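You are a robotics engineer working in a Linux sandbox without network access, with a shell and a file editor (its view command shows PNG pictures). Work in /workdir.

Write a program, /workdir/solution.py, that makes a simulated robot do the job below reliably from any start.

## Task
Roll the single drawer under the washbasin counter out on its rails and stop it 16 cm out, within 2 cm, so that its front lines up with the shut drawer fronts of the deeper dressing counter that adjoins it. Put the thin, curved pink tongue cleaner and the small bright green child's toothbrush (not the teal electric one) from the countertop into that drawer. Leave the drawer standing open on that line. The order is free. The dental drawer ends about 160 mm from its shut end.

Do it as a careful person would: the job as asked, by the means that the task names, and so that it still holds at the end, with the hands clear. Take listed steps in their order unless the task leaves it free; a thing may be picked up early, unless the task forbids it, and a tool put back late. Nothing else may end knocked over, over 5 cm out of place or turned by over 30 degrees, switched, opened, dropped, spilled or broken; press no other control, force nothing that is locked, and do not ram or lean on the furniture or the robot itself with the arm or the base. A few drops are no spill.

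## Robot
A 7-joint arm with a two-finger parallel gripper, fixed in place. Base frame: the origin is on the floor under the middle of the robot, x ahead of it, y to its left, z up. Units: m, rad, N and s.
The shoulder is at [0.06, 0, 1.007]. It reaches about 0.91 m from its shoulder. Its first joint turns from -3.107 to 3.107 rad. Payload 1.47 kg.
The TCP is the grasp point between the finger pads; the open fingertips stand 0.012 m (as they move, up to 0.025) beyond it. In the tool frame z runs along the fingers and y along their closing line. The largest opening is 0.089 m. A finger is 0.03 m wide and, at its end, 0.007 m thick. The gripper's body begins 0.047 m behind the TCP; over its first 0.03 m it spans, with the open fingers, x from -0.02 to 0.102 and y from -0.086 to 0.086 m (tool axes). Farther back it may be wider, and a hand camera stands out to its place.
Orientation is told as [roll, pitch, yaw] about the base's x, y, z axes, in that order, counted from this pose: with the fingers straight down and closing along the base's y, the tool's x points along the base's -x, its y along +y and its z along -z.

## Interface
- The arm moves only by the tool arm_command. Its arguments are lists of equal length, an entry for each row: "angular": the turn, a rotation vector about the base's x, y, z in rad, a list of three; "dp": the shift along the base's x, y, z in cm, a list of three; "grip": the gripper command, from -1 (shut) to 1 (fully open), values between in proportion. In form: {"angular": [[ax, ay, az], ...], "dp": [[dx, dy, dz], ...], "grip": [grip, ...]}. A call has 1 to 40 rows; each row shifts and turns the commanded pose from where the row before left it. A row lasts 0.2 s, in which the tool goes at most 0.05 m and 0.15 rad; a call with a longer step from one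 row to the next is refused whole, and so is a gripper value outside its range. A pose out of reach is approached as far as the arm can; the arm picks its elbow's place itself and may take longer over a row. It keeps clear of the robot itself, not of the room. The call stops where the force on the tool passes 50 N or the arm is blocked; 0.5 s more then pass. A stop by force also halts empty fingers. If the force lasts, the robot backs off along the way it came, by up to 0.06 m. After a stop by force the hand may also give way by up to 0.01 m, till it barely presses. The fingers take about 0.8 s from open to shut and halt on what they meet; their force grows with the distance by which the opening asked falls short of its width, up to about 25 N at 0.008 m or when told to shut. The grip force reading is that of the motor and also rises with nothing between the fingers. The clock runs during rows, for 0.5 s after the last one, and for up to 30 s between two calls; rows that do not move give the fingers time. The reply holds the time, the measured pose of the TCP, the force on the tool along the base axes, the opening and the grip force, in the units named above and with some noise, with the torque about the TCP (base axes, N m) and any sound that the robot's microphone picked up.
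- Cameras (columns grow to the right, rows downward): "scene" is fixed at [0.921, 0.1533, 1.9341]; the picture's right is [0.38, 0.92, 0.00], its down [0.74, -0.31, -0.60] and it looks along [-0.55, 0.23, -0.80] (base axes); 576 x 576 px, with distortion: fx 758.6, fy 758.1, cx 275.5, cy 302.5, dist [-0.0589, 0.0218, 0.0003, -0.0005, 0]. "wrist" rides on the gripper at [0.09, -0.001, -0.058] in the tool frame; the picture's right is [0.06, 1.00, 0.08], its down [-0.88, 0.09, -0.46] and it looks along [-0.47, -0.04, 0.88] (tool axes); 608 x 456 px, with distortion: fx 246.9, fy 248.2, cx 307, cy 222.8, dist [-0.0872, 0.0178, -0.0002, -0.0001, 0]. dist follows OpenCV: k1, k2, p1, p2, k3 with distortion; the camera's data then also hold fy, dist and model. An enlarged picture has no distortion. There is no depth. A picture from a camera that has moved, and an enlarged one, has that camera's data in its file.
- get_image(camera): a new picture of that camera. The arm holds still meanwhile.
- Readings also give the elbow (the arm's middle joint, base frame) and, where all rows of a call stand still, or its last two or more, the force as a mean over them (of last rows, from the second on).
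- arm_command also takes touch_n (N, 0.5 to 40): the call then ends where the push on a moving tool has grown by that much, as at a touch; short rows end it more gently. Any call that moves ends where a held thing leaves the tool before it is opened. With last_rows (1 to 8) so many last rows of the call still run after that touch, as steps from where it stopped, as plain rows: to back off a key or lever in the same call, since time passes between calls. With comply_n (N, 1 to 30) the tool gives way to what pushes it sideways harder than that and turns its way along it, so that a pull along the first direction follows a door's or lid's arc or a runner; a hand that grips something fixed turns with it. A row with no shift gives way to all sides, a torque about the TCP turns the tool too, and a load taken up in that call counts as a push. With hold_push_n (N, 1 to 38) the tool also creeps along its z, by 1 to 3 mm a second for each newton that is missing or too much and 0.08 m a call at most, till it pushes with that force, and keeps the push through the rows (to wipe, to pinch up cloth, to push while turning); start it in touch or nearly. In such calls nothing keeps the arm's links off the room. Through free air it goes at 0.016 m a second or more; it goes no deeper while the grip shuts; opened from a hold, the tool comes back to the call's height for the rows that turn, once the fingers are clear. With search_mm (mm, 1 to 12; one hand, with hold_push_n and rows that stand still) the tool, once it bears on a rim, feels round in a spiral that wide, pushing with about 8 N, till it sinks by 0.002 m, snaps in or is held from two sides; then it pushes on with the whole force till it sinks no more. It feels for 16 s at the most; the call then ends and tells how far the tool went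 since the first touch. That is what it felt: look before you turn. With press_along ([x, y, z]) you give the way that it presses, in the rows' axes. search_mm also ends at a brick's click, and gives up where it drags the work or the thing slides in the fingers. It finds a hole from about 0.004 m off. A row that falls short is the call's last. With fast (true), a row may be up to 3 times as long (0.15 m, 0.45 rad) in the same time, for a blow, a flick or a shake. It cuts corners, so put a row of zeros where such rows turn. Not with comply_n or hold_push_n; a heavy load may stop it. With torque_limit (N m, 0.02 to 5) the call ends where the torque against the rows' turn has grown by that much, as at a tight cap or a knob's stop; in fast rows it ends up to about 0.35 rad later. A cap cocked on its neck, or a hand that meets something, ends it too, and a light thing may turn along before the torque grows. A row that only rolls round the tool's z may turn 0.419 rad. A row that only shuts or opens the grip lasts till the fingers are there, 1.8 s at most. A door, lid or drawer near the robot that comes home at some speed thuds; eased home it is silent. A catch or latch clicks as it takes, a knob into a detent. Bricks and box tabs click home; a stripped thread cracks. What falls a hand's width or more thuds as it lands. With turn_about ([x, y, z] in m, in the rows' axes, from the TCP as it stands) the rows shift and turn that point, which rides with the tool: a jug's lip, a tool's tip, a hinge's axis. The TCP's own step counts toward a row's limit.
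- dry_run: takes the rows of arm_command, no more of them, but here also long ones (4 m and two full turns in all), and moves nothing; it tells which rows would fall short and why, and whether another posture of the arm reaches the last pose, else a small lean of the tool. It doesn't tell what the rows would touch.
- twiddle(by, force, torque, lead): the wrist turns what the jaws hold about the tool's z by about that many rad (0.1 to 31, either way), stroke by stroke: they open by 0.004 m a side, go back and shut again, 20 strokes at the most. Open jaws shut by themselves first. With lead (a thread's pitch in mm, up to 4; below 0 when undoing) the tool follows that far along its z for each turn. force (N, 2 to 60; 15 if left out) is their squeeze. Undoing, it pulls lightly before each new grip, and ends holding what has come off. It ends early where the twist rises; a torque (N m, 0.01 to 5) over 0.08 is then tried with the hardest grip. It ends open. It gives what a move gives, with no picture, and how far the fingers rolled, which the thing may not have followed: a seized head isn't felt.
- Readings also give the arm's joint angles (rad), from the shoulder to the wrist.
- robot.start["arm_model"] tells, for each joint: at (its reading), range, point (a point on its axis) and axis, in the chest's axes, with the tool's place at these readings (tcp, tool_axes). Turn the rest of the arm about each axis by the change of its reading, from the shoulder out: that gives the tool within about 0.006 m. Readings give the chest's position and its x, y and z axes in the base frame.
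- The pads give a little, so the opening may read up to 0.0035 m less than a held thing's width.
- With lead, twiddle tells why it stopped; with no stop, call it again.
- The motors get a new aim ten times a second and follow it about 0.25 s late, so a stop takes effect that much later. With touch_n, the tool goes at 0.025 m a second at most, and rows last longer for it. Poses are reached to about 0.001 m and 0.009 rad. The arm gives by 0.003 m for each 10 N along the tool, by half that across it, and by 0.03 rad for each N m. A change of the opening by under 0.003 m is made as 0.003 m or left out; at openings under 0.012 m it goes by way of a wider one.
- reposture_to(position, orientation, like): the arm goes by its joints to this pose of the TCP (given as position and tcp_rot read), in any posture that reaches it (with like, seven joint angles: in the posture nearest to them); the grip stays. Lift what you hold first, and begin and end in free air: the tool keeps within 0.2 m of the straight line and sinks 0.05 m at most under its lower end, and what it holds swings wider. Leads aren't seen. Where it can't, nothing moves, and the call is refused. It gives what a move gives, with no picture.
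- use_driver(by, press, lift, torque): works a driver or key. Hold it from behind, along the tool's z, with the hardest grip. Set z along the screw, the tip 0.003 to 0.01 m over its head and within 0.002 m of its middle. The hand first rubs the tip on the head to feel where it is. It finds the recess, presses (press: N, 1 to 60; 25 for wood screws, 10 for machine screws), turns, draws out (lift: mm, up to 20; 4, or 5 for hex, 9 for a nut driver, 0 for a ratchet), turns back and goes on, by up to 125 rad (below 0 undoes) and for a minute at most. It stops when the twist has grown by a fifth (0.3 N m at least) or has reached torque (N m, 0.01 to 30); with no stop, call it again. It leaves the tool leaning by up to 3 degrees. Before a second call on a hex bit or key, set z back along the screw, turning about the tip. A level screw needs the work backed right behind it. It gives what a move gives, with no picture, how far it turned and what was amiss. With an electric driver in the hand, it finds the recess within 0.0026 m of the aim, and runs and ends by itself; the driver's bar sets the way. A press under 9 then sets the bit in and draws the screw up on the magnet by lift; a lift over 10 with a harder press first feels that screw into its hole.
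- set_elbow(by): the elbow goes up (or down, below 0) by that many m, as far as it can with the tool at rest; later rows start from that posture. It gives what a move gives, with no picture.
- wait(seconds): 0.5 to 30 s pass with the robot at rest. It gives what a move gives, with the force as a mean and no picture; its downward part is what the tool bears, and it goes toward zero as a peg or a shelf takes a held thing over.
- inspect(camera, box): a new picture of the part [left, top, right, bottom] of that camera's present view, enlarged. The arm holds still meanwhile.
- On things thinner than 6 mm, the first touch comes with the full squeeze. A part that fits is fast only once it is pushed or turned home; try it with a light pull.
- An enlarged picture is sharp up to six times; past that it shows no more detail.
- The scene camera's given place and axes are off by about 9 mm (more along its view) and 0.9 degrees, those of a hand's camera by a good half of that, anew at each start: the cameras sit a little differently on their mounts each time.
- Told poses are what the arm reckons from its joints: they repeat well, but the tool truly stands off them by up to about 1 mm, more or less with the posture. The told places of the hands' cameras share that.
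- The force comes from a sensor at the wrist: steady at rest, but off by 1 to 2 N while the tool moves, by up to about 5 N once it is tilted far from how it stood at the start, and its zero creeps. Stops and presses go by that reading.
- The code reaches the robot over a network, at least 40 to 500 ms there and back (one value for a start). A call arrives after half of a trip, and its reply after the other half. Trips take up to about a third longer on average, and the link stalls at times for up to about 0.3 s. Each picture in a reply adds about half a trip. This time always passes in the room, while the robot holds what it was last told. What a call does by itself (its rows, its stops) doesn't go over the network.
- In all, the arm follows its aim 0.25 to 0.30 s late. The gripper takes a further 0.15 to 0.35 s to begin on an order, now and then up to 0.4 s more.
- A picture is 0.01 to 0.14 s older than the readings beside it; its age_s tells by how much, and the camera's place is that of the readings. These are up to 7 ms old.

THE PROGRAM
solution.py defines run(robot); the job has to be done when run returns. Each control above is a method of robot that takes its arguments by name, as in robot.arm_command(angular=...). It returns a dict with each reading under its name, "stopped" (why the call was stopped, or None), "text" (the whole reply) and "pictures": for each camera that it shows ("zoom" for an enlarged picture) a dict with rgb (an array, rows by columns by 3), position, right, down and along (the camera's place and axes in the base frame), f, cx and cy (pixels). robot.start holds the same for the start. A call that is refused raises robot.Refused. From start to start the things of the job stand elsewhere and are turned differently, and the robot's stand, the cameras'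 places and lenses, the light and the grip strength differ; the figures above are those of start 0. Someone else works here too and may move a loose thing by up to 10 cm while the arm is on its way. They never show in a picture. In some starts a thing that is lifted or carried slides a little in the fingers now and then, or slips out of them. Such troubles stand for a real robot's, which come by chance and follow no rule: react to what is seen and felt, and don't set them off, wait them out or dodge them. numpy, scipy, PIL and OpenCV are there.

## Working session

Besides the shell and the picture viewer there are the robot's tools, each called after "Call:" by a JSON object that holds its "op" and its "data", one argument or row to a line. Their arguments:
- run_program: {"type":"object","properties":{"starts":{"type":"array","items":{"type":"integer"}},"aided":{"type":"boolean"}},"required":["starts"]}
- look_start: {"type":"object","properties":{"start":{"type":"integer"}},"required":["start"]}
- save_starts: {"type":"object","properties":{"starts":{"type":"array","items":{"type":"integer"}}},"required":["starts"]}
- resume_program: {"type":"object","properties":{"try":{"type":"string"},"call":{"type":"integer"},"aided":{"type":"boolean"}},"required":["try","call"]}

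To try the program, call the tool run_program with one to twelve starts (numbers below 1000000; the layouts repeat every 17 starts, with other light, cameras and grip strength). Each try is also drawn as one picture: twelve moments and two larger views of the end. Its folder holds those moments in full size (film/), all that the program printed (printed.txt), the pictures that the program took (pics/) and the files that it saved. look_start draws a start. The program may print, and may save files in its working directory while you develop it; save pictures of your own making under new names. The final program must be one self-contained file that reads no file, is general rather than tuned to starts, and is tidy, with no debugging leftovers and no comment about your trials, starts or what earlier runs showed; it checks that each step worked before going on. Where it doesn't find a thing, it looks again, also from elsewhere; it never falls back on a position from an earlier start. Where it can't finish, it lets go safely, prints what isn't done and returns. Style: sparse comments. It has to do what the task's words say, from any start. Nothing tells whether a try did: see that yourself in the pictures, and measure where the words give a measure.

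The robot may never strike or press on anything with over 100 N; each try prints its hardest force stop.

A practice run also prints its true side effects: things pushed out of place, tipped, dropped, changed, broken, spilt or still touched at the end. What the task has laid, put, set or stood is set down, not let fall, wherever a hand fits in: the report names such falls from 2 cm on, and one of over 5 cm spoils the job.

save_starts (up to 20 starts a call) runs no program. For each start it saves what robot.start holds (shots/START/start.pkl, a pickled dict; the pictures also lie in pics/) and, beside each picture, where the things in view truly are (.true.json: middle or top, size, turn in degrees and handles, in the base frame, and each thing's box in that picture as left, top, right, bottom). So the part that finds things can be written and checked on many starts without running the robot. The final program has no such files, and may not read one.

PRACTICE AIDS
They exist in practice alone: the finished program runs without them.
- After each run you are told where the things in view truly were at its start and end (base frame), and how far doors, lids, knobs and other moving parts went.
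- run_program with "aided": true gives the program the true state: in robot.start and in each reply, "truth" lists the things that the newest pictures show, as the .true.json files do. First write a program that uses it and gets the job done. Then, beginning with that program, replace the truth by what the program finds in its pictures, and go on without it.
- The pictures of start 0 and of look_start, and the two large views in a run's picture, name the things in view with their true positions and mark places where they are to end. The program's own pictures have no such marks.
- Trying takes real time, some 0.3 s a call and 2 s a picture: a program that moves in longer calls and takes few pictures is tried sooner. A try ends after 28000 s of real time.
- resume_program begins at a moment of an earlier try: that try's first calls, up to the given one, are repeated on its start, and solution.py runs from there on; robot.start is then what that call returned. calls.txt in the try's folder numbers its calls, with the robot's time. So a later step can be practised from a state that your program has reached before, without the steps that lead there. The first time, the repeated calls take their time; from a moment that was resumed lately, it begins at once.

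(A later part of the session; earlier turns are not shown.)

Call:
{"op": "run_program", "data": {
  "starts": [18,19,21,23,24,25,26,27],
  "aided": true
}}

```text
start 18: the program ran to its end; ended at 75 s after 37 calls; force stops 0; side effects: none; picture: runs/013_start18/film.png
truly, at the start (base frame, m): dental drawer middle [0.596, 0.361, 0.658], slid to 0.0 (shut 0.0, open 0.374); tongue cleaner middle [0.452, 0.476, 0.803], turned 168.0 degrees; child toothbrush middle [0.72, 0.409, 0.88], turned -53.0 degrees
truly, at the end (base frame, m): dental drawer middle [0.472, 0.238, 0.658], slid to 0.1745 (shut 0.0, open 0.374); tongue cleaner middle [0.452, 0.476, 0.803], turned 168.0 degrees; child toothbrush middle [0.72, 0.409, 0.88], turned -53.0 degrees; toothpaste tube middle [0.453, 0.188, 0.642], turned -44.0 degrees; whitening paste tube middle [0.498, 0.147, 0.641], turned -45.0 degrees; toothbrush middle [0.422, 0.22, 0.637], turned -43.0 degrees; denture cream tube middle [0.523, 0.087, 0.642], turned -45.0 degrees; toothbrush middle [0.398, 0.244, 0.637], turned -48.0 degrees; toothbrush middle [0.375, 0.267, 0.637], turned -47.0 degrees; toothbrush middle [0.351, 0.291, 0.637], turned -48.0 degrees; sponge middle [0.619, 0.222, 0.813]
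truly, parts that move: dental drawer slides from 0 (shut) to 374 (open) mm: 0 at the start, 0 to 174.5 on the way, 174.5 at the end; teal toothbrush button slides from 0 (shut) to 2 (open) mm: -0 at the start, -0 to -0 on the way, -0 at the end; facial steamer switch turns from -11 (shut) to 11 (open) degrees: -11 at the start, -11 to -11 on the way, -11 at the end; green hand soap pump slides from 0 (shut) to 13 (open) mm: -0 at the start, -0 to -0 on the way, -0 at the end; outlet reset button slides from 0 (shut) to 2 (open) mm: -0 at the start, -0 to -0 on the way, -0 at the end; narrow cupboard door turns from 0 (shut) to 105 (open) degrees: 0 at the start, 0 to 0 on the way, 0 at the end
Setback: the arm did not get through (stopped in row 7: the arm was blocked (arm near the robot's body); the commanded pose is now the measured one).
Not done: the child's toothbrush is not seen in the drawer; the tongue cleaner is not seen in the drawer; the drawer is not seen to stand 16 cm out.

start 19: the program ran to its end; ended at 201 s after 106 calls; force stops 0; side effects: none; picture: runs/013_start19/film.png
truly, at the start (base frame, m): dental drawer middle [0.729, 0.112, 0.652], slid to 0.0 (shut 0.0, open 0.374); tongue cleaner middle [0.594, 0.238, 0.797], turned 163.0 degrees; child toothbrush middle [0.822, 0.041, 0.874], turned 174.0 degrees; toothbrush head middle [0.726, 0.299, 0.975], turned -50.0 degrees
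truly, at the end (base frame, m): dental drawer middle [0.606, 0.009, 0.652], slid to 0.1597 (shut 0.0, open 0.374); tongue cleaner middle [0.645, -0.079, 0.626], turned 75.0 degrees; child toothbrush middle [0.505, 0.026, 0.643], turned -49.0 degrees; sponge middle [0.74, -0.029, 0.807]; toothbrush middle [0.533, 0.021, 0.631], turned -52.0 degrees; toothbrush middle [0.512, 0.045, 0.631], turned -52.0 degrees; toothbrush middle [0.555, -0.005, 0.631], turned -48.0 degrees; toothpaste tube middle [0.584, -0.04, 0.637], turned -48.0 degrees; toothbrush middle [0.491, 0.071, 0.631], turned -52.0 degrees; rinsing cup middle [0.738, 0.219, 0.842], turned -9.0 degrees; toothbrush middle [0.468, 0.098, 0.631], turned -52.0 degrees; whitening paste tube middle [0.622, -0.087, 0.637], turned -49.0 degrees; toothbrush head middle [0.726, 0.299, 0.975], turned -50.0 degrees; denture cream tube middle [0.646, -0.146, 0.636], turned -49.0 degrees; electric toothbrush middle [0.726, 0.299, 0.864], turned -50.0 degrees
truly, parts that move: dental drawer slides from 0 (shut) to 374 (open) mm: 0 at the start, 0 to 173.7 on the way, 159.7 at the end; green hand soap pump slides from 0 (shut) to 13 (open) mm: -0 at the start, -0 to -0 on the way, -0 at the end; outlet test button slides from 0 (shut) to 2 (open) mm: -0 at the start, -0 to -0 on the way, -0 at the end; outlet reset button slides from 0 (shut) to 2 (open) mm: -0 at the start, -0 to -0 on the way, -0 at the end; teal toothbrush button slides from 0 (shut) to 2 (open) mm: -0 at the start, -0 to -0 on the way, -0 at the end; narrow cupboard door turns from 0 (shut) to 105 (open) degrees: 0 at the start, 0 to 0 on the way, 0 at the end; facial steamer switch turns from -11 (shut) to 11 (open) degrees: -11 at the start, -11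 to -11 on the way, -11 at the end; fourth floss lid turns from 0 (shut) to 120 (open) degrees: -0 at the start, -0 to -0 on the way, -0 at the end
Done: both things lie in the drawer, 16.0 cm out.

start 21: the program ran to its end; ended at 215 s after 121 calls; force stops 0; side effects: none; picture: runs/013_start21/film.png
truly, at the start (base frame, m): dental drawer middle [0.325, 0.71, 0.665], slid to 0.0 (shut 0.0, open 0.374); tongue cleaner middle [0.143, 0.682, 0.81], turned -145.0 degrees; child toothbrush middle [0.281, 0.621, 0.887], turned -78.0 degrees; sponge middle [0.443, 0.633, 0.82]
truly, at the end (base frame, m): dental drawer middle [0.331, 0.55, 0.665], slid to 0.1602 (shut 0.0, open 0.374); tongue cleaner middle [0.244, 0.478, 0.65], turned 132.0 degrees; child toothbrush middle [0.421, 0.542, 0.649], turned 83.0 degrees; sponge middle [0.443, 0.633, 0.82]; toothbrush middle [0.277, 0.5, 0.644], turned 0.0 degrees; toothbrush middle [0.311, 0.501, 0.644], turned 4.0 degrees; toothbrush middle [0.244, 0.499, 0.644], turned 0.0 degrees; toothpaste tube middle [0.356, 0.503, 0.65], turned 4.0 degrees; toothbrush middle [0.21, 0.497, 0.644], turned 0.0 degrees; toothbrush middle [0.177, 0.496, 0.644], turned 1.0 degrees; whitening paste tube middle [0.416, 0.508, 0.65], turned 3.0 degrees; rinsing cup middle [0.281, 0.801, 0.85], turned -30.0 degrees; denture cream tube middle [0.476, 0.486, 0.649], turned 2.0 degrees; toothbrush head middle [0.176, 0.823, 0.989], turned 2.0 degrees; electric toothbrush middle [0.176, 0.823, 0.877], turned 2.0 degrees; measuring jug middle [0.651, 0.677, 0.864], turned -168.0 degrees
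truly, parts that move: dental drawer slides from 0 (shut) to 374 (open) mm: 0 at the start, 0 to 176.8 on the way, 160.2 at the end; green hand soap pump slides from 0 (shut) to 13 (open) mm: -0 at the start, -0 to -0 on the way, -0 at the end; teal toothbrush button slides from 0 (shut) to 2 (open) mm: -0 at the start, -0 to -0 on the way, -0 at the end; narrow cupboard door turns from 0 (shut) to 105 (open) degrees: 0 at the start, 0 to 0 on the way, 0 at the end; cotton drawer slides from 0 (shut) to 425 (open) mm: 0 at the start, 0 to 0 on the way, 0 at the end; sixth floss lid turns from 0 (shut) to 120 (open) degrees: -0 at the start, -0 to -0 on the way, -0 at the end; fifth floss lid turns from 0 (shut) to 120 (open) degrees: -0 at the start, -0 to -0 on the way, -0 at the end; seventh floss lid turns from 0 (shut) to 120 (open) degrees: -0 at the start, -0 to -0 on the way, -0 at the end
Done: both things lie in the drawer, 16.1 cm out.

start 23: the program ran to its end; ended at 208 s after 107 calls; force stops 0; side effects: none; picture: runs/013_start23/film.png
truly, at the start (base frame, m): dental drawer middle [0.768, 0.192, 0.669], slid to 0.0 (shut 0.0, open 0.374); tongue cleaner middle [0.636, 0.321, 0.814], turned 162.0 degrees; child toothbrush middle [0.616, 0.13, 0.891], turned -64.0 degrees
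truly, at the end (base frame, m): dental drawer middle [0.643, 0.091, 0.669], slid to 0.1611 (shut 0.0, open 0.374); tongue cleaner middle [0.535, 0.111, 0.652], turned -108.0 degrees; child toothbrush middle [0.655, -0.003, 0.67], turned -157.0 degrees; sponge middle [0.777, 0.052, 0.824]; toothpaste tube middle [0.62, 0.042, 0.654], turned -49.0 degrees; toothbrush middle [0.591, 0.077, 0.647], turned -49.0 degrees; toothbrush middle [0.57, 0.103, 0.647], turned -53.0 degrees; toothbrush middle [0.549, 0.129, 0.647], turned -53.0 degrees; toothbrush middle [0.528, 0.155, 0.647], turned -53.0 degrees; whitening paste tube middle [0.661, -0.003, 0.653], turned -50.0 degrees; toothbrush middle [0.507, 0.181, 0.647], turned -53.0 degrees; rinsing cup middle [0.794, 0.299, 0.859], turned -10.0 degrees; denture cream tube middle [0.679, -0.065, 0.653], turned -50.0 degrees; toothbrush head middle [0.768, 0.38, 0.992], turned -51.0 degrees; electric toothbrush middle [0.768, 0.38, 0.881], turned -51.0 degrees; measuring jug middle [0.937, -0.088, 0.868], turned 139.0 degrees
truly, parts that move: dental drawer slides from 0 (shut) to 374 (open) mm: 0 at the start, 0 to 176.3 on the way, 161.1 at the end; teal toothbrush button slides from 0 (shut) to 2 (open) mm: -0 at the start, -0 to -0 on the way, -0 at the end; green hand soap pump slides from 0 (shut) to 13 (open) mm: -0 at the start, -0 to -0 on the way, -0 at the end; narrow cupboard door turns from 0 (shut) to 105 (open) degrees: 0 at the start, 0 to 0 on the way, 0 at the end; cotton drawer slides from 0 (shut) to 425 (open) mm: 0 at the start, 0 to 0 on the way, 0 at the end; sixth floss lid turns from 0 (shut) to 120 (open) degrees: -0 at the start, -0 to -0 on the way, -0 at the end; fifth floss lid turns from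 0 (shut) to 120 (open) degrees: -0 at the start, -0 to -0 on the way, -0 at the end; seventh floss lid turns from 0 (shut) to 120 (open) degrees: -0 at the start, -0 to -0 on the way, -0 at the end
Done: both things lie in the drawer, 16.2 cm out.

start 24: the program ran to its end; ended at 465 s after 244 calls; force stops 0; side effects: none; picture: runs/013_start24/film.png
truly, at the start (base frame, m): dental drawer middle [0.454, 0.598, 0.659], slid to 0.0 (shut 0.0, open 0.374); tongue cleaner middle [0.27, 0.597, 0.805], turned -153.0 degrees; child toothbrush middle [0.49, 0.692, 0.882], turned 134.0 degrees
truly, at the end (base frame, m): dental drawer middle [0.436, 0.437, 0.659], slid to 0.1621 (shut 0.0, open 0.374); tongue cleaner middle [0.27, 0.597, 0.803], turned -128.0 degrees; dental drawer inside top [0.443, 0.497, 0.63], turned -6.0 degrees; child toothbrush middle [0.351, 0.377, 0.648], turned 87.0 degrees; sponge middle [0.56, 0.504, 0.815]; rinsing cup middle [0.375, 0.615, 0.844], turned 43.0 degrees; toothbrush middle [0.375, 0.395, 0.638], turned -9.0 degrees; toothbrush middle [0.409, 0.391, 0.638], turned -4.0 degrees; toothpaste tube middle [0.454, 0.386, 0.645], turned -5.0 degrees; toothbrush middle [0.343, 0.398, 0.638], turned -8.0 degrees; fourth floss lid middle [0.374, 0.513, 0.669], turned to -0.0 degrees (shut 0.0, open 120.0); fifth floss lid middle [0.448, 0.505, 0.669], turned to -0.0 degrees (shut 0.0, open 120.0); toothbrush middle [0.309, 0.402, 0.638], turned -9.0 degrees; third floss lid middle [0.302, 0.521, 0.669], turned to -0.0 degrees (shut 0.0, open 120.0); whitening paste tube middle [0.514, 0.383, 0.645], turned -6.0 degrees; toothbrush middle [0.276, 0.406, 0.638], turned -8.0 degrees
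truly, parts that move: dental drawer slides from 0 (shut) to 374 (open) mm: 0 at the start, 0 to 174.7 on the way, 162.1 at the end; teal toothbrush button slides from 0 (shut) to 2 (open) mm: -0 at the start, -0 to -0 on the way, -0 at the end; green hand soap pump slides from 0 (shut) to 13 (open) mm: -0 at the start, -0 to -0 on the way, -0 at the end; outlet test button slides from 0 (shut) to 2 (open) mm: -0 at the start, -0 to -0 on the way, -0 at the end; outlet reset button slides from 0 (shut) to 2 (open) mm: -0 at the start, -0 to -0 on the way, -0 at the end; narrow cupboard door turns from 0 (shut) to 105 (open) degrees: 0 at the start, 0 to 0 on the way, 0 at the end; fourth floss lid turns from 0 (shut) to 120 (open) degrees: -0 at the start, -0 to -0 on the way, -0 at the end; fifth floss lid turns from 0 (shut) to 120 (open) degrees: -0 at the start, -0 to -0 on the way, -0 at the end
Setback: the fingers missed the tongue cleaner.
Setback: the fingers missed the tongue cleaner.
Setback: the fingers missed the tongue cleaner.
Setback: the fingers missed the tongue cleaner.
Setback: the fingers missed the tongue cleaner.
Setback: the fingers missed the tongue cleaner.
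Setback: the fingers missed the tongue cleaner.
Not done: the tongue cleaner is not seen in the drawer.

start 25: the program ran to its end; ended at 210 s after 118 calls; force stops 0; side effects: none; picture: runs/013_start25/film.png
truly, at the start (base frame, m): dental drawer middle [0.417, 0.684, 0.665], slid to 0.0 (shut 0.0, open 0.374); tongue cleaner middle [0.233, 0.667, 0.811], turned -149.0 degrees; child toothbrush middle [0.417, 0.596, 0.888], turned -19.0 degrees
truly, at the end (base frame, m): dental drawer middle [0.413, 0.523, 0.665], slid to 0.1608 (shut 0.0, open 0.374); tongue cleaner middle [0.501, 0.436, 0.663], turned -80.0 degrees; child toothbrush middle [0.334, 0.453, 0.656], turned 176.0 degrees; sponge middle [0.53, 0.599, 0.821]; rinsing cup middle [0.332, 0.726, 0.854], turned 56.0 degrees; toothpaste tube middle [0.435, 0.474, 0.649], turned 0.0 degrees; toothbrush middle [0.39, 0.475, 0.644], turned 1.0 degrees; toothbrush middle [0.355, 0.476, 0.644], turned -4.0 degrees; toothbrush middle [0.323, 0.477, 0.644], turned -3.0 degrees; toothbrush middle [0.289, 0.477, 0.644], turned -4.0 degrees; whitening paste tube middle [0.495, 0.476, 0.649], turned -1.0 degrees; toothbrush middle [0.256, 0.479, 0.644], turned -3.0 degrees; denture cream tube middle [0.555, 0.45, 0.65], turned -1.0 degrees; teal toothbrush button middle [0.274, 0.792, 0.921], slid to -0.0 (shut 0.0, open 0.002); toothbrush head middle [0.275, 0.806, 0.989], turned -1.0 degrees; electric toothbrush middle [0.275, 0.806, 0.878], turned -1.0 degrees
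truly, parts that move: dental drawer slides from 0 (shut) to 374 (open) mm: 0 at the start, 0 to 176 on the way, 160.8 at the end; teal toothbrush button slides from 0 (shut) to 2 (open) mm: -0 at the start, -0 to -0 on the way, -0 at the end; green hand soap pump slides from 0 (shut) to 13 (open) mm: -0 at the start, -0 to -0 on the way, -0 at the end; outlet test button slides from 0 (shut) to 2 (open) mm: -0 at the start, -0 to -0 on the way, -0 at the end; outlet reset button slides from 0 (shut) to 2 (open) mm: -0 at the start, -0 to -0 on the way, -0 at the end; facial steamer switch turns from -11 (shut) to 11 (open) degrees: -11 at the start, -11 to -11 on the way, -11 at the end; narrow cupboard door turns from 0 (shut) to 105 (open) degrees: 0 at the start, 0 to 0 on the way, 0 at the end; fifth floss lid turns from 0 (shut) to 120 (open) degrees: -0 at the start, -0 to -0 on the way, -0 at the end
Done: both things lie in the drawer, 16.1 cm out.

start 26: the program ran to its end; ended at 211 s after 124 calls; force stops 0; side effects: none; picture: runs/013_start26/film.png
truly, at the start (base frame, m): dental drawer middle [0.364, 0.691, 0.67], slid to 0.0 (shut 0.0, open 0.374); tongue cleaner middle [0.181, 0.672, 0.815], turned -148.0 degrees; child toothbrush middle [0.403, 0.521, 0.892], turned 27.0 degrees; sponge middle [0.478, 0.609, 0.825]; toothbrush head middle [0.22, 0.811, 0.994], turned -1.0 degrees
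truly, at the end (base frame, m): dental drawer middle [0.362, 0.532, 0.67], slid to 0.1593 (shut 0.0, open 0.374); tongue cleaner middle [0.457, 0.507, 0.645], turned 126.0 degrees; dental drawer inside top [0.363, 0.593, 0.64], turned -1.0 degrees; child toothbrush middle [0.283, 0.468, 0.659], turned -93.0 degrees; sponge middle [0.478, 0.609, 0.825]; toothbrush middle [0.306, 0.484, 0.649], turned -3.0 degrees; toothbrush middle [0.34, 0.484, 0.649], turned 2.0 degrees; toothpaste tube middle [0.385, 0.483, 0.654], turned 1.0 degrees; toothbrush middle [0.273, 0.485, 0.649], turned -2.0 degrees; toothbrush middle [0.239, 0.485, 0.649], turned -3.0 degrees; toothbrush middle [0.206, 0.485, 0.649], turned -2.0 degrees; whitening paste tube middle [0.447, 0.48, 0.655], turned 0.0 degrees; dental floss box middle [0.293, 0.602, 0.659], turned 2.0 degrees; dental floss box middle [0.367, 0.602, 0.659], turned 3.0 degrees; dental floss box middle [0.221, 0.603, 0.659], turned -4.0 degrees; teal toothbrush button middle [0.22, 0.798, 0.925], slid to -0.0 (shut 0.0, open 0.002)
truly, parts that move: dental drawer slides from 0 (shut) to 374 (open) mm: 0 at the start, 0 to 174.9 on the way, 159.3 at the end; teal toothbrush button slides from 0 (shut) to 2 (open) mm: -0 at the start, -0 to -0 on the way, -0 at the end; green hand soap pump slides from 0 (shut) to 13 (open) mm: -0 at the start, -0 to -0 on the way, -0 at the end; outlet test button slides from 0 (shut) to 2 (open) mm: -0 at the start, -0 to -0 on the way, -0 at the end; outlet reset button slides from 0 (shut) to 2 (open) mm: -0 at the start, -0 to -0 on the way, -0 at the end; facial steamer switch turns from -11 (shut) to 11 (open) degrees: -11 at the start, -11 to -11 on the way, -11 at the end; narrow cupboard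 door turns from 0 (shut) to 105 (open) degrees: 0 at the start, 0 to 0 on the way, 0 at the end; third floss lid turns from 0 (shut) to 120 (open) degrees: -0 at the start, -0 to -0 on the way, -0 at the end
Done: both things lie in the drawer, 15.9 cm out.

start 27: the program ran to its end; ended at 245 s after 155 calls; force stops 0; side effects: none; picture: runs/013_start27/film.png
truly, at the start (base frame, m): dental drawer middle [0.391, 0.688, 0.668], slid to 0.0 (shut 0.0, open 0.374); tongue cleaner middle [0.207, 0.668, 0.813], turned -148.0 degrees; child toothbrush middle [0.506, 0.526, 0.89], turned 180.0 degrees
truly, at the end (base frame, m): dental drawer middle [0.389, 0.526, 0.668], slid to 0.1612 (shut 0.0, open 0.374); tongue cleaner middle [0.481, 0.493, 0.642], turned 130.0 degrees; child toothbrush middle [0.308, 0.455, 0.656], turned 88.0 degrees; sponge middle [0.505, 0.605, 0.823]; toothbrush middle [0.332, 0.478, 0.647], turned -3.0 degrees; toothbrush middle [0.367, 0.478, 0.647], turned 2.0 degrees; toothbrush middle [0.3, 0.479, 0.647], turned -2.0 degrees; toothpaste tube middle [0.412, 0.478, 0.653], turned 1.0 degrees; toothbrush middle [0.266, 0.479, 0.647], turned -3.0 degrees; toothbrush middle [0.233, 0.479, 0.647], turned -2.0 degrees; whitening paste tube middle [0.472, 0.475, 0.652], turned 0.0 degrees; denture cream tube middle [0.532, 0.455, 0.652], turned 0.0 degrees; teal toothbrush button middle [0.247, 0.794, 0.923], slid to -0.0 (shut 0.0, open 0.002); toothbrush head middle [0.247, 0.808, 0.991], turned -1.0 degrees; electric toothbrush middle [0.247, 0.808, 0.88], turned -1.0 degrees; rinsing cup middle [0.353, 0.809, 0.856], turned 9.0 degrees
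truly, parts that move: dental drawer slides from 0 (shut) to 374 (open) mm: 0 at the start, 0 to 176.3 on the way, 161.2 at the end; teal toothbrush button slides from 0 (shut) to 2 (open) mm: -0 at the start, -0 to -0 on the way, -0 at the end; green hand soap pump slides from 0 (shut) to 13 (open) mm: -0 at the start, -0 to -0 on the way, -0 at the end; outlet test button slides from 0 (shut) to 2 (open) mm: -0 at the start, -0 to -0 on the way, -0 at the end; outlet reset button slides from 0 (shut) to 2 (open) mm: -0 at the start, -0 to -0 on the way, -0 at the end; narrow cupboard door turns from 0 (shut) to 105 (open) degrees: 0 at the start, 0 to 0 on the way, 0 at the end; facial steamer switch turns from -11 (shut) to 11 (open) degrees: -11 at the start, -11 to -11 on the way, -11 at the end; cotton drawer slides from 0 (shut) to 425 (open) mm: 0 at the start, 0 to 0 on the way, 0 at the end
Setback: the arm did not get through (stopped in row 6: the held thing left the tool; the commanded pose is now the measured one).
Done: both things lie in the drawer, 16.1 cm out.
```

```bash
cd /workdir && ls && wc -l src/*.py dev/*.py && cat src/a_geom.py src/d_kin.py src/e_space.py
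```

```text
__pycache__
dev
my
pics
runs
shots
solution.py
src
start0
  136 src/a_geom.py
  117 src/b_room.py
  176 src/c_things.py
   86 src/d_kin.py
  150 src/e_space.py
  253 src/f_arm.py
  110 src/g_moves.py
  293 src/h_job.py
  183 dev/aided_job.py
   49 dev/base.py
   39 dev/common.py
   25 dev/debug_part.py
    8 dev/exp.py
   35 dev/fitdims.py
   62 dev/mock.py
   12 dev/mont.py
   20 dev/ortho.py
   18 dev/ov.py
    8 dev/t.py
   14 dev/t_cal.py
   10 dev/t_coarse.py
   12 dev/t_streak.py
   26 dev/tri.py
 1842 total
"""Open the washbasin drawer, lay the tongue cleaner and the child's toothbrush in it, leave it 16 cm out.

Room frame: the origin is on the countertop's front edge above the drawer's middle;
x runs to the right along that edge, y into the counter, z up.
"""
from collections import namedtuple
from contextlib import suppress
from itertools import islice, product, takewhile

import cv2
import numpy as np
from scipy import ndimage
from scipy.optimize import least_squares
from scipy.spatial.transform import Rotation

X, Y, Z = np.eye(3)
TOOL_DOWN = np.diag([-1.0, 1.0, -1.0])
SHOULDER = np.array([0.06, 0.0, 1.007])
STAND, POLE = np.array([(-0.115, -0.135, 0.0), (0.165, 0.215, 0.74)]), (-0.10, 0.16, 0.74)
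FULL_OPENING = 0.089
CELL = 0.002
FINAL_OUT, LOADING_OUT, LIFT = 0.160, 0.175, 0.025

# Furniture measures, room frame, drawer shut.
COUNTER_HEIGHT = 0.80
COUNTER_LEFT, COUNTER_RIGHT, COUNTER_DEPTH, COUNTER_THICK = -1.0, 0.2145, 0.546, 0.036
DRESSING_FRONT = -0.1733
BASIN_CENTRE, BASIN_RADII = np.array([-0.553, 0.2752]), np.array([0.2995, 0.2295])
HANDLE, HANDLE_HALF = np.array([0.0, -0.009, -0.117]), 0.048
PANEL_HALF, PANEL_FRONT, PANEL_BACK, PANEL_TOP, PANEL_BOTTOM = 0.210, 0.021, 0.038, -0.043, -0.190
TRAY_HALF, TRAY_FRONT, TRAY_TOP, TRAY_FLOOR = 0.173, 0.050, -0.075, -0.169
# Zones to stay out of: the dressing counter's things, the bottles and taps at the back, the wall and its cabinet.
CLUTTER = [((0.25, 0.1, 0), (3, 0.6, 0.125)), ((0.28, 0.27, 0), (3, 0.6, 0.23)),
           ((-1.1, 0.435, 0), (3, 0.6, 0.22)), ((-1.1, 0.3, 0), (-0.42, 0.6, 0.09)),
           ((-1.1, 0.52, 0), (3, 0.9, 2)), ((-1.1, 0.4, 0.42), (3, 0.9, 2))]


def unit(v):
    v = np.asarray(v, float)
    return v / np.maximum(np.linalg.norm(v, axis=-1, keepdims=True), 1e-12)


def turn(rotvec):
    return Rotation.from_rotvec(rotvec).as_matrix()


def rotvec(matrix):
    return Rotation.from_matrix(matrix).as_rotvec()


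def heading(angle):
    return np.array([np.cos(angle), np.sin(angle), 0.0])


def bearing(v):
    return np.arctan2(v[1], v[0])


def wrap(angle):
    return (angle + np.pi) % (2 * np.pi) - np.pi


def tool_axes(along, camera_side):
    z = unit(along)
    x = unit(camera_side - z * (z @ camera_side))
    return np.column_stack([x, np.cross(z, x), z])


def segment(a, b, step=0.012):
    """Points along a line, and its direction at each."""
    a, b = np.array(a, float), np.array(b, float)
    n = max(2, int(np.linalg.norm(b - a) / step))
    return a + np.outer((np.arange(n) + 0.5) / n, b - a), np.tile(unit(b - a), (n, 1))


def joined(curves):
    return tuple(np.vstack(part) for part in zip(*curves))


def sample(image, pixels, outside=0.0):
    """Bilinear values of an image at (..., 2) pixels."""
    if image.ndim == 3:
        return np.stack([sample(image[..., c], pixels, outside) for c in range(image.shape[2])], -1)
    return ndimage.map_coordinates(image, [pixels[..., 1], pixels[..., 0]], np.float32, order=1, cval=outside)


class Calibration:
    """The room's place in the base frame (x, y, z, yaw) and the hand camera's mounting error (turn, shift)."""

    def __init__(self, values=()):
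        self.values = np.r_[values, np.zeros(10)][:10]
        self.origin, self.axes = self.values[:3], turn(Z * self.values[3])

    def mounted(self, eye, axes):
        return eye + axes @ self.values[7:], axes @ turn(self.values[4:7])

    def to_room(self, point):
        return (np.asarray(point) - self.origin) @ self.axes


class View:
    """A picture with its camera, placed in the room frame."""

    def __init__(self, picture, calibration):
        self.told = np.array(picture["position"]), np.column_stack([picture[k] for k in ("right", "down", "along")])
        self.rgb = np.asarray(picture["rgb"], np.float32)
        self.logs = np.log(cv2.GaussianBlur(self.rgb, (0, 0), 0.7) + 60)
        self.size = np.array(self.rgb.shape[1::-1])
        self.focal = np.array([picture["f"], picture.get("fy", picture["f"])], float)
        self.centre = np.array([picture["cx"], picture["cy"]], float)
        self.dist = np.zeros(5) if picture.get("dist") is None else np.asarray(picture["dist"], float)
        self.clear = np.ones(self.rgb.shape[:2], np.float32)
        self.place(calibration)

    def place(self, calibration):
        eye, axes = calibration.mounted(*self.told)
        self.eye, self.axes = calibration.to_room(eye), calibration.axes.T @ axes

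    def project(self, points):
        local = (np.asarray(points) - self.eye) @ self.axes
        depth = np.maximum(local[..., 2], 1e-4)
        x, y = local[..., 0] / depth, local[..., 1] / depth
        k1, k2, p1, p2, k3 = self.dist
        r2 = np.minimum(x * x + y * y, 4.0)
        gain = 1 + r2 * (k1 + r2 * (k2 + r2 * k3)) + 2 * (p1 * np.clip(y, -2, 2) + p2 * np.clip(x, -2, 2))
        return np.stack([x * gain + p2 * r2, y * gain + p1 * r2], -1) * self.focal + self.centre

    def rays(self, pixels):
        flat = ((np.asarray(pixels, float) - self.centre) / self.focal).reshape(-1, 1, 2)
        flat = cv2.undistortPointsIter(flat, np.eye(3), self.dist, None, None, (cv2.TERM_CRITERIA_COUNT, 30, 0))
        return unit(np.column_stack([flat[:, 0], np.ones(len(flat))]) @ self.axes.T)

    def sees(self, points, margin=2):
        pixels = self.project(points)
        inside = np.all((pixels >= margin) & (pixels <= self.size - 1 - margin), -1)
        return inside & (sample(self.clear, pixels) > 0.99)


class Linkage:
    """The arm's joints, to foresee where its links will go. Works in the base frame."""

    def __init__(self, start):
        model = start["arm_model"]
        self.rest, self.limits = np.array(model["at"]), np.array(model["range"])
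        self.points = np.vstack([model["point"], model["tcp"]]) + start["chest position"]
        self.hinges = unit(model["axis"])
        self.skews = np.array([np.cross(np.eye(3), hinge) for hinge in self.hinges])
        self.tool = Rotation.from_euler("xyz", start["tcp_rot"]).as_matrix() @ TOOL_DOWN

    def forward(self, angles):
        """The joints' points and the TCP, the joints' axes, and the tool's axes."""
        change = (angles - self.rest)[:, None, None]
        turns = np.eye(3) + np.sin(change) * self.skews + (1 - np.cos(change)) * self.skews @ self.skews
        points, hinges, axes = self.points.copy(), self.hinges.copy(), np.eye(3)
        for i in range(7):
            axes = axes @ turns[i]
            hinges[i] = axes @ self.hinges[i]
            points[i + 1] = points[i] + axes @ (self.points[i + 1] - self.points[i])
        return points, hinges, axes @ self.tool

    @staticmethod
    def jacobian(points, hinges):
        return np.vstack([np.cross(hinges, points[7] - points[:7]).T, 0.3 * hinges.T])

    def step(self, angles, point, axes):
        """The least joint motion to a nearby tool pose, and how far that still misses."""
        free = np.ones(7, bool)
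        for _ in range(8):
            points, hinges, tool = self.forward(angles)
            spin = axes @ tool.T
            error = np.r_[point - points[7], 0.15 * (spin - spin.T)[[2, 0, 1], [1, 2, 0]]]
            if np.linalg.norm(error) < 5e-4:
                break
            jacobian = self.jacobian(points, hinges) * free
            change = jacobian.T @ np.linalg.solve(jacobian @ jacobian.T + 1e-4 * np.eye(6), error)
            angles = np.clip(angles + np.clip(change, -0.3, 0.3), *self.limits.T)
            free &= np.all(angles != self.limits.T, 0)
        return angles, np.linalg.norm(error)

    @staticmethod
    def strain(postures):
        """How far each posture lies outside the range in which the arm is at ease."""
        low, high = np.array([[-2.7, -1.0, -2.5, 0.8, -2.2, 0.45, -2.75], [2.7, 1.7, 2.5, 2.5, 2.2, 2.6, 2.75]])
        excess = np.maximum(np.maximum(low - postures, postures - high), 0) / 0.35
        return np.minimum(excess ** 2, 3 + 0.3 * excess).sum(-1)

    def elbow_rise(self, angles):
        """The postures and elbow heights on the way to the highest elbow, with the tool at rest."""
        points, hinges, tool = self.forward(angles)
        tcp, height = points[7], -np.inf
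        while points[3, 2] > height + 0.002:
            height = points[3, 2]
            yield angles, height
            idle = np.linalg.svd(self.jacobian(points, hinges))[2][-1]
            rise = idle[:3] @ np.cross(hinges[:3], points[3] - points[:3])[:, 2]
            angles = self.step(angles + np.copysign(0.1, rise) * idle, tcp, tool)[0]
            if np.abs(self.limits - angles[:, None]).min() < 0.15:
                return
            points, hinges, _ = self.forward(angles)

    def links(self, angles):
        """Elbow, forearm and wrist as spheres (x, y, z, radius)."""
        points, hinges, _ = self.forward(angles)
        elbow, wrist, flange = points[3], points[5], points[6]
        along, across = hinges[4], hinges[5]
        chain = np.array([elbow + 0.07 * hinges[3], elbow - 0.07 * hinges[3], wrist - 0.27 * along, wrist - 0.2 * along,
                          wrist - 0.13 * along, wrist - 0.06 * along - 0.055 * across, wrist - 0.07 * across,
                          wrist + 0.025 * across, flange - 0.097 * hinges[6], flange - 0.04 * hinges[6], wrist])
        chain = np.vstack([chain, (chain[1:] + chain[:-1]) / 2])
        return np.column_stack([chain, np.full(len(chain), 0.045)])

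    def home_postures(self, direction):
        """A high pose towards a bearing, tool down, and postures that reach it with the elbow swung to either side."""
        pose = SHOULDER + 0.43 * heading(direction) + 0.15 * Z, tool_axes(-Z, heading(direction))
        postures = []
        for swing, pitch in ((0, 0), (0.9, 0.4), (-0.9, 0.4), (1.4, 0.9), (-1.4, 0.9)):
            angles = np.array([wrap(direction - swing), pitch, swing, 1.7, -pitch * np.sign(swing), 1.5, 0])
            for _ in range(3):
                angles, miss = self.step(angles, *pose)
            if miss < 1e-3:
                postures.append(angles)
        return pose, postures


def finger_reach(opening):
    return 0.025 - 2.6 * (opening - 0.018) ** 2


def beads(a, b, radius):
    """A capsule as spheres (x, y, z, radius)."""
    a, b = np.array(a, float), np.array(b, float)
    n = 2 + int(np.linalg.norm(b - a) / radius)
    return np.column_stack([np.linspace(a, b, n), np.full(n, radius)])


def shell(low, high, step=0.013):
    """The surface of a box as spheres without radius."""
    grid = np.stack(np.meshgrid(*(np.linspace(a, b, 2 + int(abs(b - a) / step)) for a, b in zip(low, high))), -1)
    grid = grid[np.any(np.isclose(grid, low) | np.isclose(grid, high), -1)]
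    return np.column_stack([grid, np.zeros(len(grid))])


def hand_shape(opening, camera_box):
    """The hand as spheres in the tool frame."""
    half, tip = opening / 2, finger_reach(opening)
    knuckle = np.array([0.0, 0.043 + 0.48 * opening - opening ** 2, -0.043 - 0.27 * opening])
    finger = np.vstack([shell((-0.015, half, tip - 0.009), (0.015, half + 0.007, tip), 0.008),
                        shell((-0.016, half, tip - 0.05), (0.016, half + 0.013, tip - 0.009)),
                        *(beads((x, half + 0.009, tip - 0.046), knuckle + x * X, 0.008) for x in (-0.008, 0.008)),
                        beads(knuckle, (0, 0.04, -0.09), 0.008)])
    body = shell((-0.038, -0.051, -0.155), (0.038, 0.051, -0.047))
    body[:, 0] *= np.interp(body[:, 2], [-0.12, -0.047], [1.0, 0.56])
    return np.vstack([finger, finger * [1, -1, 1, 1], body,
                      shell((-0.058, -0.018, -0.125), (-0.034, 0.018, -0.085)),
                      beads((0, -0.044, -0.17), (0, 0.044, -0.17), 0.012),
                      beads((0, 0, -0.17), (0, 0, -0.25), 0.043),
                      beads(camera_box, (0.035, 0, -0.128), 0.008), [[*camera_box, 0.022]]])


def carried(shape, pose):
    return np.column_stack([pose[0] + shape[:, :3] @ pose[1].T, shape[:, 3]])


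def least_gap(beyond, radii):
    """The least signed distance of spheres whose centres lie so far beyond a solid's faces, one row for each axis."""
    return (np.sqrt((np.maximum(beyond, 0) ** 2).sum(0)) + np.minimum(beyond.max(0), 0) - radii).min()


class Space:
    """What the arm must keep clear of: the furniture, its own stand, further boxes, and posts (x, y, radius, top)."""

    def __init__(self, calibration, drawer_out, boxes=(), posts=(), countertop=True):
        self.origin, self.axes = calibration.origin, calibration.axes
        rim = (BASIN_CENTRE[0] + BASIN_RADII[0] - 0.215, BASIN_CENTRE[1], 0.215, 0.01)
        self.posts = np.array([*posts, rim, (*calibration.to_room(POLE)[:2], 0.03, 2.0)])
        front, surface = TRAY_FRONT - drawer_out, 0 if countertop else -0.03
        self.boxes = np.array([
            ((-1.1, 0, -COUNTER_THICK), (COUNTER_RIGHT, 0.6, surface)),
            ((-1.1, PANEL_BACK, -0.9), (COUNTER_RIGHT, 0.6, -0.04)),
            ((-1.1, HANDLE[1], -0.9), (-PANEL_HALF - 0.03, 0.6, -0.07)),
            ((COUNTER_RIGHT, DRESSING_FRONT, -0.9), (3, 0.6, surface)),
            ((COUNTER_RIGHT + 0.1, DRESSING_FRONT - 0.02, -0.9), (3, 0.6, -0.05)),
            *CLUTTER,
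            ((-PANEL_HALF, PANEL_FRONT - drawer_out, PANEL_BOTTOM), (PANEL_HALF, PANEL_BACK - drawer_out, PANEL_TOP)),
            ((-TRAY_HALF, front - 0.02, TRAY_FLOOR), (TRAY_HALF, front, TRAY_TOP)),
            ((-TRAY_HALF - 0.014, front - 0.02, PANEL_BOTTOM), (-TRAY_HALF, 0.1, TRAY_TOP)),
            ((TRAY_HALF, front - 0.02, PANEL_BOTTOM), (TRAY_HALF + 0.014, 0.1, TRAY_TOP)),
            *boxes])

    def clearance(self, spheres, enough=0.04):
        centres, radii = spheres[:, :3].T.copy(), spheres[:, 3]
        low, high = (centres - radii).min(1) - enough, (centres + radii).max(1) + enough
        based = self.axes @ centres + self.origin[:, None]
        gaps = [enough, least_gap(np.maximum(STAND[0, :, None] - based, based - STAND[1, :, None]), radii)]
        for box in self.boxes[np.all((self.boxes[:, 0] < high) & (self.boxes[:, 1] > low), 1)]:
            gaps.append(least_gap(np.maximum(box[0, :, None] - centres, centres - box[1, :, None]), radii))
        places, sizes = self.posts[:, :2], self.posts[:, 2:3]
        for x, y, radius, top in self.posts[np.all((places - sizes < high[:2]) & (places + sizes > low[:2]), 1)]:
            if top > low[2]:
                aside = np.hypot(centres[0] - x, centres[1] - y) - radius
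                gaps.append(least_gap(np.array([aside, np.maximum(centres[2] - top, -0.03 - centres[2])]), radii))
        return min(gaps)

    def gap(self, shape, poses):
        """The least clearance of a tool-frame shape over the poses."""
        return self.clearance(np.vstack([carried(shape, pose) for pose in poses]))


def between(a, b, share):
    return a[0] + share * (b[0] - a[0]), turn(share * rotvec(b[1] @ a[1].T)) @ a[1]


def subdivided(path, step, spin):
    """The poses after the path's first, no farther apart than step and spin."""
    poses = []
    for a, b in zip(path, path[1:]):
        size = max(np.linalg.norm(b[0] - a[0]) / step, np.linalg.norm(rotvec(b[1] @ a[1].T)) / spin)
        n = max(1, int(np.ceil(size)))
        poses += [between(a, b, (i + 1) / n) for i in range(n)]
    return poses


def shifted(pose, shift):
    return pose[0] + shift, pose[1]


def lean_and_twist(axes):
    """An orientation as a lean (rotation vector) away from straight down, and the camera side's bearing."""
    hinge = np.cross(-Z, axes[:, 2])
    lean = unit(hinge) * np.arctan2(np.linalg.norm(hinge), -axes[2, 2])
    return lean, bearing(turn(-lean) @ axes[:, 0])


def leaning(lean, twist):
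    return turn(lean) @ tool_axes(-Z, heading(twist))


def winding_path(start, goal, spin, stops=(), turning=()):
    """A path through the stops that turns by spin about the vertical, with the given shares done at the stops."""
    (lean, twist), (end_lean, _) = lean_and_twist(start[1]), lean_and_twist(goal[1])
    points, shares, path = [start[0], *stops, goal[0]], [0, *turning, 1], []
    for i in range(len(points) - 1):
        n = 2 + int(abs(spin) * (shares[i + 1] - shares[i]))
        for point, share in zip(np.linspace(*points[i:i + 2], n)[1:], np.linspace(*shares[i:i + 2], n)[1:]):
            path.append((point, leaning(lean + share * (end_lean - lean), twist + share * spin)))
    return path


def clear_paths(start, goal, spin, space, shape, margin):
    """Paths on which the shape keeps its margin, the short and low ones first."""
    a, b = start[0], goal[0]
    across = np.cross(Z, unit((b - a) * [1, 1, 0]))
    detours = [[a + first * Z, b + last * Z] for first, last in product((0.0, 0.05, 0.11, 0.17), repeat=2)
               if min(a[2] + first, b[2] + last) < max(a[2], b[2]) + 0.001]
    for rise, aside in product((0.0, 0.03, 0.07, 0.12, 0.18, 0.26), (0.0, 0.06, -0.06, 0.13, -0.13)):
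        level = max(a[2], b[2]) + rise
        over_a, over_b = np.r_[a[:2], level], np.r_[b[:2], level]
        detours.append([over_a, (over_a + over_b) / 2 + aside * across, over_b])
    options = []
    for stops in detours:
        gone = np.cumsum(np.linalg.norm(np.diff([a, *stops, b], axis=0), axis=1) + 1e-6)
        if max(stop[2] for stop in stops) < max(a[2], b[2], 0.42) + 0.001:
            late_or_early = [[0, 0.5, 1], [0, 0, 1], [0, 1, 1]] if len(stops) == 3 else [[0, 1]]
            options += [(round(gone[-1], 4), stops, turning) for turning in (gone[:-1] / gone[-1], *late_or_early)]
    first, last = space.gap(shape, [start]), space.gap(shape, [goal])
    for _, stops, turning in sorted(options, key=lambda option: option[0]):
        path = winding_path(start, goal, spin, stops, turning)
        poses = subdivided([start] + path, 0.02, 0.12)
        gone = np.arange(1, len(poses) + 1)
        needed = np.minimum(margin, np.minimum(first + 0.001 * gone, last + 0.001 * gone[::-1]) - 0.004)
        if all(space.gap(shape, [poses[i]]) >= needed[i] for i in np.argsort(gone % 4, kind="stable")):
            yield path
```

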